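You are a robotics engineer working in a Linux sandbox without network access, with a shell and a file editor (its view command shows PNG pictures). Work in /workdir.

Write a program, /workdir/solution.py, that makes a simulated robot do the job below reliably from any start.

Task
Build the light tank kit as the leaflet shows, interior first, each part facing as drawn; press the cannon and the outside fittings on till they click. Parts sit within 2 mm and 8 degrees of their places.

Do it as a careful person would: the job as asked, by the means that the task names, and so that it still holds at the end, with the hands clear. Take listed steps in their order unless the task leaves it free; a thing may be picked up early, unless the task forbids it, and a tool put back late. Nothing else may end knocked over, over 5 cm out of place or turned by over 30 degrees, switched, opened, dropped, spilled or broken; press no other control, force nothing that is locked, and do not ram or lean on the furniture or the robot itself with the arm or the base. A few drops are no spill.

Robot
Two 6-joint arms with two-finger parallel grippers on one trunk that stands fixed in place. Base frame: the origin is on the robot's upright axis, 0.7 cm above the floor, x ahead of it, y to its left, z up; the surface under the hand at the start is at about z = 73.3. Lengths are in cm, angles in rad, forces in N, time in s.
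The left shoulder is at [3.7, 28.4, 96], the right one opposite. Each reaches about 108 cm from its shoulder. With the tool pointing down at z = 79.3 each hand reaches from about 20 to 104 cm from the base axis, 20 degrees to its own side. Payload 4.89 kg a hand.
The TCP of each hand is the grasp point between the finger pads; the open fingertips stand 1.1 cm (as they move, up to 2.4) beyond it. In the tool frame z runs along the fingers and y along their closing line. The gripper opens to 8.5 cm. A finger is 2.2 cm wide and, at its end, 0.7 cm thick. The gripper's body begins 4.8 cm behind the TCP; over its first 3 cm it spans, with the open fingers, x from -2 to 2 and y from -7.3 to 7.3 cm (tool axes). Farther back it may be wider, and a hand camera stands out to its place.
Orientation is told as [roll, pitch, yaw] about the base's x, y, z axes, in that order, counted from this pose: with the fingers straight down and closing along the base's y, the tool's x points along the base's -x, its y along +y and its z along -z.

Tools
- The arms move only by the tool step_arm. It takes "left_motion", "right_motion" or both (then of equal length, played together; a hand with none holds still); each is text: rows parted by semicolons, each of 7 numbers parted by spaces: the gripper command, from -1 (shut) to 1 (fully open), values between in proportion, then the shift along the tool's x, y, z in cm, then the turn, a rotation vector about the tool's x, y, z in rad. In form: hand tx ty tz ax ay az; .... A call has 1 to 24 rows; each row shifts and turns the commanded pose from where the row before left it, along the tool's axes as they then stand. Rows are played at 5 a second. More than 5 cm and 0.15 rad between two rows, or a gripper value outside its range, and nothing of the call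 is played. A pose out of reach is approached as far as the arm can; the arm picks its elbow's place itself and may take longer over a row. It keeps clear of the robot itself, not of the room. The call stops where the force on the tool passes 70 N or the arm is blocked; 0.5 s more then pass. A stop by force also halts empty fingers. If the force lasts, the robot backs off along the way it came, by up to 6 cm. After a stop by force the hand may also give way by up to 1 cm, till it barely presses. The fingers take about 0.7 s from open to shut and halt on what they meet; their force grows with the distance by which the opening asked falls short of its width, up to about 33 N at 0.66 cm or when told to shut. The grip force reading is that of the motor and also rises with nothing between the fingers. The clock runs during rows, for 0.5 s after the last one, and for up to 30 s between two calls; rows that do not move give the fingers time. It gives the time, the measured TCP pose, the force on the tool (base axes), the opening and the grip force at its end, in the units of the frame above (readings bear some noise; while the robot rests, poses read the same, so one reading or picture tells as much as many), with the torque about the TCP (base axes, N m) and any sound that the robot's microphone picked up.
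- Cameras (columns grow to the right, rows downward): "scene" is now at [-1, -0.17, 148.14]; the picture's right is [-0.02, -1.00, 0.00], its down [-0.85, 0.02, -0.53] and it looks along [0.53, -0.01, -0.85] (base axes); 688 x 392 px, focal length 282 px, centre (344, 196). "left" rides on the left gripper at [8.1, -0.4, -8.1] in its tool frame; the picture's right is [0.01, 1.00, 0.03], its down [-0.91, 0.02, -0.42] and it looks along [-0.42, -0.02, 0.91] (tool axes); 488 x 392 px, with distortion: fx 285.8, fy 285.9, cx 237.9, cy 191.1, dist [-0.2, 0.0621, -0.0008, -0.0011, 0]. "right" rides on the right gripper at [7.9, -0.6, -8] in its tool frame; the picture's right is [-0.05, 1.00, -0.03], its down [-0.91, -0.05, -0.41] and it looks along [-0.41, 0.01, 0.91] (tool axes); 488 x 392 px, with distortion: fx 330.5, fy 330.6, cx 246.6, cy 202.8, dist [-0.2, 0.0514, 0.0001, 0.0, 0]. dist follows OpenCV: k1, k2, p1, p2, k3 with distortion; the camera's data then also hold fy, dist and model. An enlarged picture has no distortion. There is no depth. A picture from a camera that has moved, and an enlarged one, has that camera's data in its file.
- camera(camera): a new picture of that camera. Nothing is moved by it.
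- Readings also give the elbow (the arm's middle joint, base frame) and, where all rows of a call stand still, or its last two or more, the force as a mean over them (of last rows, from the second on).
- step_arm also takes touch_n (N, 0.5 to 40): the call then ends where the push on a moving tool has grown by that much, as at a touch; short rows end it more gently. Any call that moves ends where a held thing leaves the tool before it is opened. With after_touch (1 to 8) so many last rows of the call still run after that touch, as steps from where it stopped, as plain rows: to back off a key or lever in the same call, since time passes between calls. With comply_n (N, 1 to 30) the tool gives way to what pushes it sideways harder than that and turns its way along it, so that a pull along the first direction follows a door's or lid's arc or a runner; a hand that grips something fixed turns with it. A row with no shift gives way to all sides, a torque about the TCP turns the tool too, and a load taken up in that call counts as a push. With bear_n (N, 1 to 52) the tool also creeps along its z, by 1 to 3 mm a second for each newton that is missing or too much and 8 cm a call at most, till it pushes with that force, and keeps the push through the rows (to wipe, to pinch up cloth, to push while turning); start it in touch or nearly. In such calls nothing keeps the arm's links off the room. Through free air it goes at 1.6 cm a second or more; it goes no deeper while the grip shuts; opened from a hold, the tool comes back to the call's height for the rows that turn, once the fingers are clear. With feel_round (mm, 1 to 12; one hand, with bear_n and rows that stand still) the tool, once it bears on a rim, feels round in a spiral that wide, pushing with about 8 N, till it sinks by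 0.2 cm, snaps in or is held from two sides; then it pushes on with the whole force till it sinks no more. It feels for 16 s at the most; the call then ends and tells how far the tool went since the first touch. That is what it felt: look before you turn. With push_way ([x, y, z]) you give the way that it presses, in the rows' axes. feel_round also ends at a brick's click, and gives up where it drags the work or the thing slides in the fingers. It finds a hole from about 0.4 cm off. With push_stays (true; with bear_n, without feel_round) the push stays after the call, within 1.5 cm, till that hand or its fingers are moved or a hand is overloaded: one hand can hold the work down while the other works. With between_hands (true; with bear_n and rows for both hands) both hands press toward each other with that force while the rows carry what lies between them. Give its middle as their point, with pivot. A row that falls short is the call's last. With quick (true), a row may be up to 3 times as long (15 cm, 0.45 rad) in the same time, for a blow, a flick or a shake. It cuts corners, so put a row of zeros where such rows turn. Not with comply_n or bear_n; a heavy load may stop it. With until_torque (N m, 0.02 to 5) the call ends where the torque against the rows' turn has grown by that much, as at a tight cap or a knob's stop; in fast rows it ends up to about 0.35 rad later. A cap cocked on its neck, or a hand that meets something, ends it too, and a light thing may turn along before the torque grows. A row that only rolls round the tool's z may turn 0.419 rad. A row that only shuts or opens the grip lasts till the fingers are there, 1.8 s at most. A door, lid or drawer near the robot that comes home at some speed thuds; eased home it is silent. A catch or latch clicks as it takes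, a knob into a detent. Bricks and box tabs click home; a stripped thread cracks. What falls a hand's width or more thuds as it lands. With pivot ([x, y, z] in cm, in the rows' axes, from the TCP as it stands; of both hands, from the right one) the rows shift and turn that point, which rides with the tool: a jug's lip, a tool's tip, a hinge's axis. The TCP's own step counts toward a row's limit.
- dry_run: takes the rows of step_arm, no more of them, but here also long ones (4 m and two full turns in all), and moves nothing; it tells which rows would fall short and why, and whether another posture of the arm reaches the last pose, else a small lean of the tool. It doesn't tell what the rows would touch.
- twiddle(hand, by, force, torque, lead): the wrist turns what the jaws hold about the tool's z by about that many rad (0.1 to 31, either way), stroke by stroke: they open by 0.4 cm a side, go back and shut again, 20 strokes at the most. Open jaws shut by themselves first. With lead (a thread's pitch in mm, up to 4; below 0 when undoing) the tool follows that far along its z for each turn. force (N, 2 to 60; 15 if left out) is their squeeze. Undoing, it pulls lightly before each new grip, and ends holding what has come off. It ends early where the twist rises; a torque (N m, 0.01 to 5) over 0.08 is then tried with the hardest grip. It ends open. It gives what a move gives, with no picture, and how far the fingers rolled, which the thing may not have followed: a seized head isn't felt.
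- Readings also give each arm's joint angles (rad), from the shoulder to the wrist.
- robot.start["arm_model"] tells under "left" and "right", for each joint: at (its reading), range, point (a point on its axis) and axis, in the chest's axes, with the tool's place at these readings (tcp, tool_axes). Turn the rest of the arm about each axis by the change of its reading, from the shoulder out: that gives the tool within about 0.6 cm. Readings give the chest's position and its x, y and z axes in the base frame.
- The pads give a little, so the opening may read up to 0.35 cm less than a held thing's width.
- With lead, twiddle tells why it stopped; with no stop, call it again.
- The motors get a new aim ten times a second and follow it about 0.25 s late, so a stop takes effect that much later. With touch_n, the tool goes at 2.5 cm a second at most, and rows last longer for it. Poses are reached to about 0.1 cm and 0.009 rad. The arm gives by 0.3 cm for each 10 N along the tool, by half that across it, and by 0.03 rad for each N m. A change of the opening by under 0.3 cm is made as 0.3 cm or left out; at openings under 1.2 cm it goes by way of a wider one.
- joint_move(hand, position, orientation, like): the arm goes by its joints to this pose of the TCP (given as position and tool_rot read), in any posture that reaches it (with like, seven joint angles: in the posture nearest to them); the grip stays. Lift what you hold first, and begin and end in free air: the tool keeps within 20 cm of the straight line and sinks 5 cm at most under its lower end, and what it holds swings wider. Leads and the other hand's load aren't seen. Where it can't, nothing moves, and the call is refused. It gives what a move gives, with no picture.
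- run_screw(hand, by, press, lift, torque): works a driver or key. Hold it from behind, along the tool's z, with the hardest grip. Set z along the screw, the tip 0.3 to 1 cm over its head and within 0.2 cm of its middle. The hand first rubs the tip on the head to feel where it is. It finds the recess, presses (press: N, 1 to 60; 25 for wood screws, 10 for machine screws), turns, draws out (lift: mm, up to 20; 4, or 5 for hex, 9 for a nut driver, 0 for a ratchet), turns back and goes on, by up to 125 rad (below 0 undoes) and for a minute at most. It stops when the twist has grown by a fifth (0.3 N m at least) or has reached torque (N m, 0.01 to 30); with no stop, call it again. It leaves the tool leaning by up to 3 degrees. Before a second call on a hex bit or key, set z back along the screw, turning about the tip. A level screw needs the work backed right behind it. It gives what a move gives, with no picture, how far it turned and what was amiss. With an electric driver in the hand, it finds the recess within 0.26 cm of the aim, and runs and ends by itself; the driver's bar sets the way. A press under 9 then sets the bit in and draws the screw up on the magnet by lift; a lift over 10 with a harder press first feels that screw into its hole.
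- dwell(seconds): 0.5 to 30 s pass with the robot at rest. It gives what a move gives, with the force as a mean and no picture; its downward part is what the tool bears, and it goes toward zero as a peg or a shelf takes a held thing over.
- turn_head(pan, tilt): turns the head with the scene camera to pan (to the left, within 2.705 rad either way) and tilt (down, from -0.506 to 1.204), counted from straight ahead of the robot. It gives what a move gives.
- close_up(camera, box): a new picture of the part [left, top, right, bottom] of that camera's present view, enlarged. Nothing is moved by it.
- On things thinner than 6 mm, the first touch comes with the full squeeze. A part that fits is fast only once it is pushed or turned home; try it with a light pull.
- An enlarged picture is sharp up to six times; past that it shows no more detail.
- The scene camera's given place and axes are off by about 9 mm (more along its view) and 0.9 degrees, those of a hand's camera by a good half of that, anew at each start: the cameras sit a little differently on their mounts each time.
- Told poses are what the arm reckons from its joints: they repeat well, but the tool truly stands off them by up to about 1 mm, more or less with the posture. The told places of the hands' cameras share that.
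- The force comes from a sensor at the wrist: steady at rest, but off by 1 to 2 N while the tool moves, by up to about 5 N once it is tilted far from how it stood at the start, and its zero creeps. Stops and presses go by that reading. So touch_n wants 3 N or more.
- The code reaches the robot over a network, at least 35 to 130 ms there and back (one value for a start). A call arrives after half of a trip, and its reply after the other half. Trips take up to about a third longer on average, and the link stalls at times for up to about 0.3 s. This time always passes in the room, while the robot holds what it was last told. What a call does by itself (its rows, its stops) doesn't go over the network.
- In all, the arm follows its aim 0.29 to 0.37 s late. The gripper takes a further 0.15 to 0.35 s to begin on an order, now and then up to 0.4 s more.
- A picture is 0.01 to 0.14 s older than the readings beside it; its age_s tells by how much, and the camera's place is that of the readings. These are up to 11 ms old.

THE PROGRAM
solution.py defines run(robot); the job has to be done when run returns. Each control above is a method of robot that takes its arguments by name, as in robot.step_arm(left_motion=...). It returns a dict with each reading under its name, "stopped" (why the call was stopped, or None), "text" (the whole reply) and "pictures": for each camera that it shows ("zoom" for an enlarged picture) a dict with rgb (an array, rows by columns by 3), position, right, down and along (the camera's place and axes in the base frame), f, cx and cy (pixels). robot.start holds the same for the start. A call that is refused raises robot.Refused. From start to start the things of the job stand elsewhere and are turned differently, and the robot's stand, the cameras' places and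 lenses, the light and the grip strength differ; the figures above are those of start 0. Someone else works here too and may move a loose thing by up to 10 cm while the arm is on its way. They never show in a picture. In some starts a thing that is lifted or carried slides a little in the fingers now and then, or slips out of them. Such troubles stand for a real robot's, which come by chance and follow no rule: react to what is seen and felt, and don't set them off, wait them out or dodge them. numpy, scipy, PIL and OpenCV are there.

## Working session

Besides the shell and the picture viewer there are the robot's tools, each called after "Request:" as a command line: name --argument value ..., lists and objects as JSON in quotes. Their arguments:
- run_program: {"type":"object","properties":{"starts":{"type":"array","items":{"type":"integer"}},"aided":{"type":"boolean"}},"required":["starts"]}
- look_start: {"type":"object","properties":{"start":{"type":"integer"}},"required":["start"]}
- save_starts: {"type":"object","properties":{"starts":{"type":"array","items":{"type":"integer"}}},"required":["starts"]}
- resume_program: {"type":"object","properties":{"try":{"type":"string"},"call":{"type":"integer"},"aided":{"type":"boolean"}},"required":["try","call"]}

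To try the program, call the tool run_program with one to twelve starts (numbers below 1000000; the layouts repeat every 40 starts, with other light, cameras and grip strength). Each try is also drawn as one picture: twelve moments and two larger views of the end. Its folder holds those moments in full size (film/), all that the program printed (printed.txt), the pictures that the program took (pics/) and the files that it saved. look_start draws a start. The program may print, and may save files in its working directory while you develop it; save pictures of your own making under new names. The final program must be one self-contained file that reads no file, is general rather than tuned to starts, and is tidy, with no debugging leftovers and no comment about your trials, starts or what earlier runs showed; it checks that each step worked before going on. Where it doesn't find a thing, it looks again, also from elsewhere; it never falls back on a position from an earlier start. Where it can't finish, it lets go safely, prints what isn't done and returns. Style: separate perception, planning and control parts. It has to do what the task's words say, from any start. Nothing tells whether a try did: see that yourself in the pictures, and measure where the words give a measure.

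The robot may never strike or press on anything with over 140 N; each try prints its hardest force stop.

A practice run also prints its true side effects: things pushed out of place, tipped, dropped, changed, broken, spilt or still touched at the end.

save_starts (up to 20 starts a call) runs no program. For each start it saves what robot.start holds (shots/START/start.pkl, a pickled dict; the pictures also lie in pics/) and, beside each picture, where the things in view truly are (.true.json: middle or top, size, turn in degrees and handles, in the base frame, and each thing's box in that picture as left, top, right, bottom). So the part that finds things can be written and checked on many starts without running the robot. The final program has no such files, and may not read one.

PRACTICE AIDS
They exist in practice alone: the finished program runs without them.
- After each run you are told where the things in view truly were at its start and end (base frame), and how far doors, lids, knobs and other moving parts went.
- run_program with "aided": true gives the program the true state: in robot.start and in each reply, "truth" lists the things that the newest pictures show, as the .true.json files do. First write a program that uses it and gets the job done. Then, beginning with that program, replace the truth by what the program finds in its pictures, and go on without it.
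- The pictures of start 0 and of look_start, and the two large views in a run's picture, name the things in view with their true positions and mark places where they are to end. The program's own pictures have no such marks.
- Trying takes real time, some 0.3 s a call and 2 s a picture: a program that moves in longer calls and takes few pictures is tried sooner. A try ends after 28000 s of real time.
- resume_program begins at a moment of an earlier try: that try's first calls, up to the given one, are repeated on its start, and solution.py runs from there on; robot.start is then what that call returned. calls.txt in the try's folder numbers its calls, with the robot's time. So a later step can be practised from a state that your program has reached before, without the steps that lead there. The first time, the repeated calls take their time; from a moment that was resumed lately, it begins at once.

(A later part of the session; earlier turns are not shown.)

```bash
cd /workdir/dev && wc -l src/*.py && cat build.py ed.py par.sh && cat src/j_grasping.py
```

```text
   286 src/a_geometry.py
    37 src/b_solids.py
   144 src/c_shapes.py
   155 src/d_kit.py
    91 src/e_robot.py
   199 src/f_fitting.py
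   339 src/g_finding.py
   126 src/h_room.py
   205 src/i_motion.py
   244 src/j_grasping.py
   178 src/k_control.py
   357 src/l_job.py
  2361 total
import sys,glob,re
s=''.join(open(f).read() for f in sorted(glob.glob('/workdir/dev/src/*.py')))
if 'final' in sys.argv: s=''.join(l for l in s.splitlines(True) if not l.rstrip().endswith('# DEV'))
else: s+=open('/workdir/dev/tracing.py').read()+''.join(open(f).read() for f in sys.argv[1:])
compile(s,'solution.py','exec'); open('/workdir/solution.py','w').write(s); print(len(s.splitlines()),'lines')
import glob
def sub(f,a,b):
    f=glob.glob(f'/workdir/dev/src/{f}_*.py')[0] if len(f)==1 else f
    s=open(f).read(); assert s.count(a)==1,(f,a,s.count(a)); open(f,'w').write(s.replace(a,b))
def between(f,a,z,b):
    f=glob.glob(f'/workdir/dev/src/{f}_*.py')[0] if len(f)==1 else f
    s=open(f).read(); assert s.count(a)==1,(f,a,s.count(a)); i=s.index(a); j=s.index(z,i+len(a)) if z else len(s); open(f,'w').write(s[:i]+b+s[j:])
#!/bin/bash
# usage: par.sh script args...  (two processes)
export OMP_NUM_THREADS=1 OPENBLAS_NUM_THREADS=1; s=$1; shift; a=(); b=(); i=0
for x in "$@"; do if ((i++%2)); then b+=($x); else a+=($x); fi; done
python $s ${a[@]} > /tmp/o1.txt 2>&1 & python $s ${b[@]} > /tmp/o2.txt 2>&1; wait; cat /tmp/o1.txt /tmp/o2.txt
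# ======================================================================================
# Planning: grasps and carries
# ======================================================================================

@dataclass(eq=False)
class Grasp:
    hold: np.ndarray    # the tool's pose in the part's frame
    width: float
    cost: float = 0.0
    askew: bool = False


Carry = namedtuple('Carry', 'cost part side grasp opening goal fall seats')
RELEASE = 0.4    # how much the fingers open to let go


@lru_cache
def grasp_families(shape, symmetry, cant):
    """Grasps across the shape's outer faces, in lists of one tool rotation each, the best first."""
    spins = [turn(Z * angle) for angle in np.linspace(0, 2 * np.pi, max(symmetry, 4), endpoint=False)]
    spins += [turn(X * side * np.pi / 2) for side in SIDES]
    families = [grasps_on(shape.firm, spin @ DOWN @ turn(Y * pitch * np.pi / 12), cant)
                for spin in spins for pitch in range(24)]
    return [family for family in families if family]


def grasps_on(shape, rotation, cant):
    """Grasps of one tool rotation, rated by the patches of the shape that the two pads touch.

    Cant is the angle by which the pads then stand askew of the faces.
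    """
    local = shape.points @ rotation
    low, high = local.min(0), local.max(0)
    width = high[1] - low[1]
    spots = grid(np.arange(low[0] + 0.03, high[0], 0.1), np.arange(low[2] + 0.01, high[2], 0.05)).reshape(-1, 2) @ [X, Z]
    faces = [spots + Y * y for y in (low[1] + 0.06, high[1] - 0.06)] if width < WIDEST - 1.2 else []
    faces = [face[shape.distance(face @ rotation.T, 0.01) < 0] for face in faces]
    if not faces or not all(map(len, faces)):
        return []
    grasps = []
    for aside in (0, -0.3, 0.3, -0.6, 0.6, -0.9, 0.9, -1.3, 1.3, -2.0, 2.0, -3.0, 3.0):
        x = min(faces, key=len)[:, 0].mean() + aside
        strips = [face[np.abs(face[:, 0] - x) < 1.1] for face in faces]
        if not all(len(strip) and np.ptp(strip[:, 0]) > 0.25 for strip in strips):
            continue
        for bite in (0.39, 0.55, 0.7, 0.85, 1.05, 1.3, 1.6, 2.0):
            tip = max(strip[:, 2].min() for strip in strips) + bite
            patches = [strip[strip[:, 2] < tip] for strip in strips]
            one, other = (patch.mean(0) for patch in patches)
            if tip < high[2] and np.linalg.norm((one - other)[::2]) < 0.2 * width and bite - abs(cant) * width / 2 > 0.38:
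                area, lever = min(map(len, patches)) * 0.1 * 0.05, np.linalg.norm((rotation @ (one + other) / 2)[:2])
                pinch = pose(rotation @ turn(X * cant), rotation @ [x, (low[1] + high[1]) / 2, tip - bite / 2])
                cost = 0.5 / area + 0.25 / bite + 0.6 * lever + 0.3 * abs(aside) + 10 * abs(cant)
                grasps.append(Grasp(pinch @ shift(Z * (bite / 2 - fingertip(width))), width, cost, cant != 0))
    return sorted(grasps, key=lambda grasp: grasp.cost)


class CarryPlanner:
    """Finds ways to take one part from where it lies to its seat, or to a better place.

    A side and a grasp are given for a part that is held already. A start of None leaves the
    taking out of the plan. A daring plan may take the part askew, or with next to no room.
    """

    def __init__(self, part, world, hindrances, side=None, grasp=None, daring=False):
        self.part, self.world, self.margin = part, world, 0.02 if daring else 0.14
        self.sides = [side] if side else list(OUTWARD)
        self.things = [world.table, world.board, *world.things(without=part)]
        self.obstacles = {side: [*world.obstacles(without=part), *hindrances[side]] for side in OUTWARD}
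        self.families = [[grasp]] if grasp else [family for cant in (0, -0.1, 0.1, -0.17, 0.17)[:5 if daring else 1]
                                                 for family in grasp_families(part.shape, part.kind.symmetry, cant)]
        self.seats = world.seatings(part)
        self.strain, self.taking, self.stands = map(lru_cache(None), (self._strain, self._taking, self._stands))
        self.rests = stable_turns(part.shape)

    def _stands(self, face, place):
        """The part on one of its faces at a place, in those headings in which there is room for it."""
        return [body for body in laid_at(self.part.shape, self.rests[face], place)
                if gap(body.skeleton, self.world.things(without=self.part), 1.0) >= 1.0
                and np.ptp(self.world.ground(body.points + 0.8 * unit(body.points - body.middle))) == 0]

    def _strain(self, side, body, grasp):
        return strain(side, body.pose @ grasp.hold, [body, *self.obstacles[side]]) if body else 0.0

    def _taking(self, start, grasp):
        """The cost of getting the fingers round the part, and the opening for that."""
        if not start:
            return 0.0, None
        tool = start.pose @ grasp.hold
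        doubt = sum(1.5 * (tool[:3, 1] @ failed[:3, 1]) ** 8 * np.exp(-np.square(tool - failed)[:3, 3].sum())
                    for failed in self.world.misgrips)
        for spare, cost in ((1.1, 0.0), (0.6, 0.8)) if tip_height(start, grasp) > 0.1 else ():
            room = finger_gap(tool, grasp.width, grasp.width + spare, self.things)
            if room > self.margin:
                return doubt + cost + 3 * (0.35 - room), grasp.width + spare
        return np.inf, None

    def _leaving(self, goal, grasp, pressed):
        """The cost of letting go, and how far the part then has to fall."""
        for fall in (0.0,) if pressed else (0.0, 0.22, 0.45, 0.56):
            if tip_height(goal, grasp) + fall > 0:
                tool = shift(Z * fall) @ goal.pose @ grasp.hold
                room = finger_gap(tool, grasp.width, grasp.width + RELEASE, self.things)
                if room > (0.12 if pressed else 0.03):
                    return 4 * fall + 2 * (0.35 - room), fall
        return np.inf, None

    def _options(self, start, goals, seats):
        """Ways to carry as (cost without the grasp's, side, grasps, goal), the most promising first."""
        queue = []
        for family, side, goal in itertools.product(self.families, self.sides, goals):
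            tilts = [tilt(body.pose @ family[0].hold) for body in (goal, start) if body]
            if max(tilts) < STEEPEST and not (seats and (tilts[0] > 0.55 or family[0].askew)):
                skew = 6 * seats * tilts[0]
                queue.append((family[0].cost + skew + 2 * np.dot(tilts, tilts), len(queue), skew, side, family, goal))
        heapq.heapify(queue)
        while queue:
            bound, number, skew, side, family, goal = heapq.heappop(queue)
            if skew is None:
                yield bound - family[0].cost, side, family, goal
            else:
                strains = self.strain(side, start, family[0])
                strains += self.strain(side, goal, family[0]) if strains < np.inf else 0
                heapq.heappush(queue, (family[0].cost + skew + strains, number, None, side, family, goal))

    def _best(self, start, goals, seats, limit=np.inf):
        """The best carry from a start to one of the goals, if it costs less than the limit."""
        carry = None
        for strains, side, family, goal in self._options(start, goals, seats):
            limit -= 0.04 * bool(carry)
            if strains + family[0].cost >= limit:
                break
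            for grasp in itertools.takewhile(lambda grasp: strains + grasp.cost < limit, family):
                taking, opening = self.taking(start, grasp)
                if strains + grasp.cost + taking < limit:
                    leaving, fall = self._leaving(goal, grasp, seats and self.part.kind.clicks)
                    if strains + grasp.cost + taking + leaving < limit:
                        limit = strains + grasp.cost + taking + leaving
                        carry = Carry(limit, self.part, side, grasp, opening, goal, fall, seats)
        return carry

    @cached_property
    def ideal(self):
        return self._best(None, self.seats, True)

    def to_seat(self, start, allowance=2.5):
        """A carry to the seat that costs at most an allowance more than the ideal one."""
        return self.ideal and self._best(start, self.seats, True, self.ideal.cost + allowance)

    def to_any_place(self):
        places = free_places(self.world, self.part, self.world.tank.middle)
        return self._best(None, [goal for face in range(len(self.rests)) for place in places[:5]
                                 for goal in self.stands(face, place)], False)

    def _staging(self, start, faces, places, onward):
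        """A carry onto one of the faces at one of the places, from where the onward planner finds a way."""
        for face, place in itertools.product(faces, places):
            goals = list(self.stands(face, place))
            while carry := self._best(start, goals, False):
                if onward(carry.goal):
                    return carry
                goals.remove(carry.goal)
        return None

    def to_better_place(self, away_from=None):
        """A carry that stands the part where it can be taken to its seat, or a step toward that.

        A part that can't be stood upright at once is first laid on another face, and if that
        can't be done either, it is first turned round as it lies.
        """
        body, faces = self.part.body, range(len(self.rests))
        places = free_places(self.world, self.part, body.middle, away_from)
        as_it_lies = max(faces, key=lambda face: self.rests[face][2] @ body.pose[2, :3])

        def to_upright(start, count=3):
            return self._staging(start, [0], places[:count], self.to_seat)

        def to_other_face(start, count=2):
            return self._staging(start, faces, places[:count], to_upright)

        return self.ideal and (to_upright(body, len(places)) or to_other_face(body, len(places))
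                               or self._staging(body, [as_it_lies], places[:2], to_other_face))


def tip_height(body, grasp):
    """How far the fingertips stay over the lowest point of the body that they hold."""
    tips = [(side * 1.1, 0, fingertip(grasp.width)) for side in SIDES]
    return apply(body.pose @ grasp.hold, tips)[:, 2].min() - body.bottom


def laid_at(shape, rest, place):
    """The shape, resting in a given way, at a place and in each of eight headings."""
    foot = np.r_[(rest @ shape.middle)[:2], (shape.points @ rest[2]).min()]
    return [Body(shape, pose(turn(Z * k * np.pi / 4), place) @ pose(rest, -foot)) for k in range(8)]


def free_places(world, part, near, away_from=None, count=10):
    """Roomy places on the board or the table for a part, the handiest first."""
    def off_the_edge(rim):
        return world.board.is_near(spots, np.array([-rim, -rim, 5])) | ~world.board.is_near(spots, rim + 3)

    table, radius = world.table, part.shape.radius
    spots = grid(*(np.arange(low, high, 1.0) for low, high in zip(table.shape.low[:2], table.shape.high[:2])))
    spots = apply(table.pose, spots.reshape(-1, 2) @ [X, Y])
    spots = spots[table.is_near(spots, np.array([-radius - 3.5, -radius - 3.5, 5])) & off_the_edge(0.55 * radius + 1)]
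    if away_from:
        spots = spots[~away_from.is_near(spots, radius + 10)]
    spots[:, 2] = world.ground(spots)
    room = np.min([thing.distance(spots + Z * height, radius + 4)
                   for thing in world.things(without=part) for height in (0.6, 1.5, 4.0)], axis=0)
    handy = (world.tank.middle + [50, 0, world.level]) / 2
    cost = (0.1 * np.linalg.norm(spots - handy, axis=1) + 0.04 * np.linalg.norm(spots - near, axis=1)
            - room - off_the_edge(radius + 1))
    spots, places = spots[np.argsort(cost)][room[np.argsort(cost)] > 0.6 * radius + 1], []
    while len(spots) and len(places) < count:
        tool = pose(DOWN, spots[0] + 3 * Z)
        in_reach = any(strain(side, tool, [world.leaflet, *world.fixtures()]) < np.inf for side in OUTWARD)
        places += [tuple(spots[0])] * in_reach
        spots = spots[np.linalg.norm(spots - spots[0], axis=1) > (6 if in_reach else 2)]
    return places


def next_carry(part, world, hindrances):
    """What to carry next so as to get a part built in: the part itself, or one in its way."""
    distances = {other: gap(part.body.points, [other.body], 10) for other in world.parts
                 if other.body and other is not part}
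    neighbours = sorted((other for other in distances if distances[other] < 10), key=distances.get)

    def carry_without(count, daring):
        emptier = replace(world, parts=[other for other in world.parts if other not in neighbours[:count]])
        planner = CarryPlanner(part, emptier, hindrances, daring=daring)
        return planner.to_seat(part.body, 2.5 + part.moves) or planner.to_better_place()

    for daring in (False, True):
        if carry := carry_without(0, daring):
            return carry
        if neighbours and carry_without(len(neighbours), daring):
            count = next(count for count in itertools.count(1) if carry_without(count, daring))
            for other in reversed(neighbours[:count]):
                if carry := CarryPlanner(other, world, hindrances, daring=daring).to_better_place(part.body):
                    return carry
    return None
```

```bash
cd /workdir/dev && cat src/l_job.py
```

```text
# ======================================================================================
# The job
# ======================================================================================

class Builder:
    """Looks the work place over and builds the parts in, one after the other."""

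    TRIES = 12   # for each part, moves to a better place included
    NUDGES = ((0, 0), (0, 0), (0.16, 0), (-0.16, 0), (0, 0.16), (0, -0.16))

    def __init__(self, robot):
        self.arms = {side: Arm(robot, side) for side in OUTWARD}
        self.eyes = Eyes(robot, self.arms)
        self.world, self.rests = None, {}

    def build(self):
        self.get_bearings()
        self.take_stock()
        for part in self.world.parts:
            self.build_in(part)
        self.withdraw()

    def get_bearings(self):
        for _ in range(3):
            try:
                self.survey()
                self.calibrate_cameras()
                return self.calibrate_fingers()
            except Setback as setback:
                print(f'hull: {setback}')
        raise Setback('the hull could not be measured')

    def build_in(self, part):
        upset = False
        for _ in range(self.TRIES):
            try:
                if upset:
                    self.empty_hands()
                    self.take_stock()
                upset = False
                self.carry_once(part)
            except Setback as setback:
                print(f'{part.kind.name}: {setback}')
                upset = True
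            if part.built_in:
                return
        raise Setback(f'the {part.kind.name} could not be built in')

    def carry_once(self, part):
        """Carries the part to its seat or to a better place, or clears a neighbour out of its way."""
        self.find(part)
        if not part.kind.clicks and sits(part.body, part, self.world):
            return self.world.build_in(part)
        carry = next_carry(part, self.world, self.hindrances())
        if carry and carry.part is not part:
            self.find(carry.part)
            carry = next_carry(part, self.world, self.hindrances())
        if not carry:
            raise Setback('there is no way to take it')
        arm = self.take_turn(carry.side)
        self.pick_up(arm, carry)
        if carry.seats:
            self.seat(arm, carry)
        else:
            self.set_down(arm, carry)

    def empty_hands(self):
        for arm in self.arms.values():
            if arm.part:
                carry = CarryPlanner(arm.part, self.world, self.hindrances(), arm.side, arm.grasp).to_any_place()
                if not carry:
                    raise Setback(f'there is no place to put the {arm.part.kind.name} down')
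                self.set_down(self.take_turn(arm.side), carry)

    def withdraw(self):
        self.empty_hands()
        self.send_arms(self.rests)

    # ---- Moving about ----

    def other(self, side):
        return next(arm for arm in self.arms.values() if arm.side != side)

    def choose_rests(self, away_from):
        self.rests = {side: resting_pose(side, self.world, away_from) for side in self.arms}

    def hindrances(self):
        """For each arm, the other one at its rest."""
        idle = {side: self.other(side).side for side in self.arms}
        return {side: arm_bodies(idle[side], self.rests[idle[side]], WIDEST) for side in self.arms}

    def travel(self, arm, goal, opening=None):
        if opening and abs(opening - arm.asked_opening) > 0.01:
            arm.asked_opening = opening
        elif np.abs(apply(arm.tool, arm.outline) - apply(goal, arm.outline)).max() < 0.2:
            return
        tools = route(arm.side, arm.tool, goal, arm.outline, self.world, self.other(arm.side).bodies, bool(arm.part))
        if not tools:
            raise Setback(f'the {arm.side} arm has no clear way')
        arrived = arm.follow(tools)
        if arm.part:
            arm.check_grip()
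        if not arrived:
            arm.rise(2.0)
            raise Setback(f'the {arm.side} arm was stopped on its way')
        if np.linalg.norm((arm.tool - goal)[:3, 3]) > 1.5:
            self.world.snags.append(elbow_body(arm.side, goal))
            raise Setback(f'the {arm.side} arm has fallen short')

    def send_arms(self, goals):
        for arm in sorted(self.arms.values(), key=lambda arm: arm.tool[2, 3]):
            self.travel(arm, goals[arm.side])

    def take_turn(self, side):
        """Gives an arm the room to work."""
        idle = self.other(side)
        self.travel(idle, self.rests[idle.side])
        return self.arms[side]

    # ---- Looking ----

    def survey(self):
        """Finds the hull, the leaflet, the board and the table, roughly."""
        for arm in self.arms.values():
            arm.rise(max(HIGHEST - arm.tool[2, 3], 0.1))
        for spot in (None, (60, 0), (55, 30), (55, -30)):
            if spot:
                self.eyes.turn_head_to(np.array([*spot, TABLE_HEIGHT]))
            view = self.eyes.from_head()
            if hull := sight_hull(view):
                view.green = self.eyes.greens['scene'] = green_of(hull, [view])
                self.world = sight_room(view, hull)
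                self.choose_rests(hull.middle)
                self.eyes.turn_head_to(hull.middle)
                return
        raise Setback('the hull is nowhere to be seen')

    def clear_the_view(self):
        eye = self.eyes.lenses['scene']['position']
        self.send_arms({side: unhiding_pose(side, self.world, eye) for side in self.arms})

    def calibrate_cameras(self):
        """Learns the hull's pose, the kit's size and how the cameras sit, from views of the hull."""
        hull, views = self.world.tank, []
        for side in self.arms:
            arm = self.take_turn(side)
            for tool in calibration_viewpoints(side, self.world, self.hindrances()):
                self.travel(arm, tool)
                views.append((side, self.eyes.from_hand(arm, hull.middle, hull.shape.radius + 2)))
        self.clear_the_view()
        views.append(('scene', self.eyes.panorama(hull.points)))
        measures = measure_hull(views, hull)
        if not measures:
            raise Setback('its views do not agree')
        hull, size, self.eyes.errors = measures
        self.eyes.greens = {camera: green_of(hull, [view for name, view in views if name == camera])
                            for camera in self.eyes.errors}
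        self.world = sight_room(self.eyes.from_head(), hull)
        self.world.parts = kit_parts(size)

    def calibrate_fingers(self, opening=4.5):
        """Learns how far each hand's fingertips stand from its camera, by touching the hull."""
        for side in self.arms:
            tool = feeling_pose(side, self.world, self.hindrances(), opening)
            if tool is None:
                continue
            arm = self.take_turn(side)
            self.travel(arm, shift(3 * Z) @ tool, opening)
            if not still_there(self.world.tank, self.eyes.from_hand(arm, tool[:3, 3], 8.0), []):
                raise Setback('it has moved')
            if not arm.creep(shift(0.8 * Z) @ tool) or arm.creep(shift(-0.8 * Z) @ tool, stride=0.1, touch=4.0):
                raise Setback('it is not felt where it is seen')
            arm.rest_lightly()
            arm.tip_error = arm.tip_error @ shift(Z * (arm.tool - tool)[2, 3])
            arm.rise(3.0)

    def take_stock(self):
        """Looks with the head where the tank and all loose parts are."""
        world = self.world
        self.clear_the_view()
        view = self.eyes.panorama(work_area(world, 3.0))
        tank = sight_tank(view, world.tank, 14, FLAT).body
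        if np.abs(tank.points - world.tank.points).max() > 0.4:
            world.tank = tank
        world.board = trimmed(world.board, view, world.things())
        held = [arm.part for arm in self.arms.values()]
        parts = [part for part in world.parts if not part.built_in and part not in held]
        self.note(sight_parts([view], table_patches(view, world), parts, world))

    def note(self, sightings):
        """Takes sightings of parts over; a faint one doesn't oust what is known."""
        moved = [part for part, seen in sightings.items() if not part.body or seen.likeness > 0.4]
        for part in moved:
            part.body = sightings[part].body
        for part in self.world.parts:
            if part.body and part not in moved and any(overlap(part.body, other.body) for other in moved):
                part.body = None

    def look_closely(self, target, radius, looks):
        """Two views of a body and what lies round it, from a hand; the place is added to the looks."""
        tools = {side: arm.tool for side, arm in self.arms.items()}
        viewpoints = stereo_viewpoints(target, self.world, self.hindrances(), tools, looks)
        if not viewpoints:
            return []
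        arm, views = self.take_turn(viewpoints[0]), []
        for tool in viewpoints[1]:
            self.travel(arm, tool, WIDEST)
            views.append(self.eyes.from_hand(arm, target.middle, radius))
        looks.append((views[0].eye + views[1].eye) / 2)
        return views

    def inspect(self, part, target, radius, likely=True):
        """Looks for a part round a body, and measures its neighbours; tells whether it is there.

        A part that isn't plainly upright is looked at from another side too. Where it is likely
        to be, it is sought in any pose.
        """
        world, views = self.world, []
        self.choose_rests(target.middle)
        parts = [part] + [other for other in world.parts if other is not part and not other.built_in
                          and (not other.body or np.linalg.norm(other.body.middle - target.middle) < radius)]
        for _ in range(2):
            views += self.look_closely(target, radius, part.looks)
            patches = [Patch(view, target.middle, (radius, radius), PART_STEP) for view in views]
            sightings = sight_parts(views, patches, parts, world)
            seen = sightings.get(part, NOTHING)
            if seen.likeness > 0.45 and seen.body.upright or seen.likeness < 0.3 and not likely:
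                break
        if views and seen.likeness < 0.45 and (likely or seen.body or world.tank.is_near(target.middle, 6)):
            sightings[part] = best([seen, sight_stray(views, part, target.middle, radius, world)])
        part.body = None
        self.note({other: seen for other, seen in sightings.items() if seen.likeness > 0.3})
        if part.body and part.kind.rivets and part.body.upright:
            part.body = faced_by_rivets(part, views)
        return part.body is not None

    def find(self, part):
        """Measures where a part lies; if it isn't where it was, it is searched for."""
        def is_round(spot, likely):
            spot = np.r_[spot[:2], self.world.level]
            return self.inspect(part, Body(part.shape, shift(spot)), 11.0, likely) and is_there()

        def is_there():
            supposed = part.body
            if not self.inspect(part, supposed, part.shape.radius + 4.5):
                part.mirages.append(supposed.middle)
            return part.body is not None

        lost_at, part.lost_at = part.lost_at, None
        if part.body and is_there() or lost_at is not None and is_round(lost_at, True):
            return
        for _ in range(2):
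            self.take_stock()
            if part.body and is_there():
                return
        if not any(is_round(spot, False) for spot in search_spots(self.world)):
            raise Setback('it is nowhere to be seen')

    # ---- Handling ----

    def pick_up(self, arm, carry):
        part, grasp, world = carry.part, carry.grasp, self.world
        self.travel(arm, approach(part.body.pose @ grasp.hold, 4.5), carry.opening)
        view = self.eyes.from_hand(arm, part.body.middle, part.shape.radius + 1)
        body = still_there(part.body, view, [world.board, *world.things(without=part)])
        if not body:
            part.body = None
            raise Setback('it has moved')
        tool = body.pose @ grasp.hold
        arm.creep(approach(tool, 3.5), tool)
        short = apply(inverse(tool), arm.tool[:3, 3]) * [1, 0, 1]
        if np.linalg.norm(short) < 0.25:
            arm.set_fingers(0)
        if abs(arm.opening - grasp.width) > 0.25:
            world.misgrips.append(tool)
            arm.set_fingers(carry.opening)
            raise Setback('the fingers did not get hold of it')
        arm.part, arm.grasp, arm.clicked = part, Grasp(grasp.hold @ shift(short), grasp.width), False
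        part.body = None

    def set_down(self, arm, carry):
        part, tool = arm.part, carry.goal.pose @ arm.grasp.hold
        self.travel(arm, shift(4.5 * Z) @ tool)
        arm.creep(shift(-0.5 * Z) @ tool, stride=0.3, touch=4.0)
        arm.check_grip()
        arm.let_go()
        arm.set_fingers(arm.opening + 0.8)
        part.body = carry.goal
        part.moves += 1

    def sight_load_and_tank(self, arm, point, reaches):
        """Measures in one picture how the part sits in the fingers and where the tank stands."""
        world = self.world
        arm.check_grip()
        view = self.eyes.from_hand(arm, point, 8.0)
        load = sight_load(view, arm.load, arm.tool, world.tank)
        arm.grasp = Grasp(inverse(load.pose) @ arm.tool, arm.grasp.width)
        tank = fit(world.tank, [view], [load], reaches, LEVEL)
        if sighting(tank, [view], [load]).likeness < 0.25:
            self.take_stock()
            raise Setback('the tank has moved')
        world.tank = tank

    def seat(self, arm, carry):
        """Sets the held part on its pegs, presses it home if it has to click, and checks it."""
        part, world = arm.part, self.world
        seat = inverse(world.tank.pose) @ carry.goal.pose
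        hover = hover_offset(part.shape, seat, world.tank.shape)

        def tool_at(offset):
            return world.tank.pose @ shift(offset) @ seat @ arm.grasp.hold

        def height():
            return arm.tool[2, 3] - tool_at(0 * Z)[2, 3]

        def is_home():
            return arm.clicked if part.kind.clicks else height() < max(0.3, carry.fall + 0.2)

        self.travel(arm, tool_at(Z * (world.tank.shape.high[2] - seat[2, 3] + 1.5)))
        self.sight_load_and_tank(arm, carry.goal.middle, (0.8, 0.4, 0.2, 0.08))
        for nudge in np.array(self.NUDGES) @ [X, Y]:
            arm.creep(tool_at(hover * [1, 1, 0] + Z * max(height() - 1, hover[2])), tool_at(hover))
            self.sight_load_and_tank(arm, carry.goal.middle, (0.3, 0.15, 0.06))
            arm.creep(tool_at(hover + nudge), tool_at(nudge + 0.8 * Z), tool_at(nudge - 0.8 * Z), stride=0.15)
            arm.check_grip()
            if height() > 1.2:
                raise Setback('it meets something over its seat')
            if not is_home():
                arm.press_down(20 if part.kind.clicks else 9)
            if part.kind.clicks and not arm.clicked and height() < 0.35:
                arm.press_home()
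            arm.check_grip()
            if is_home():
                break
            arm.rise(max(hover[2] - height(), 0.3))
        else:
            raise Setback('it does not go onto its pegs')
        arm.let_go()
        arm.rise(6.0)
        seen = sight_seated(self.eyes.from_hand(arm, carry.goal.middle, 7.0), part, world)
        if arm.clicked if part.kind.clicks else sits(seen, part, world):
            world.build_in(part)
        else:
            part.body = seen or world.seated(part)


def run(robot):
    builder = Builder(robot)
    try:
        builder.build()
    except (Setback, robot.Refused) as reason:
        parts = builder.world.parts if builder.world else []
        left = [part.kind.name for part in parts if not part.built_in] if parts else ['all']
        print(f'Stopped: {reason}. Parts not built in: {", ".join(left) or "none"}.')
        if builder.world:
            with suppress(Setback, robot.Refused):
                builder.withdraw()
```

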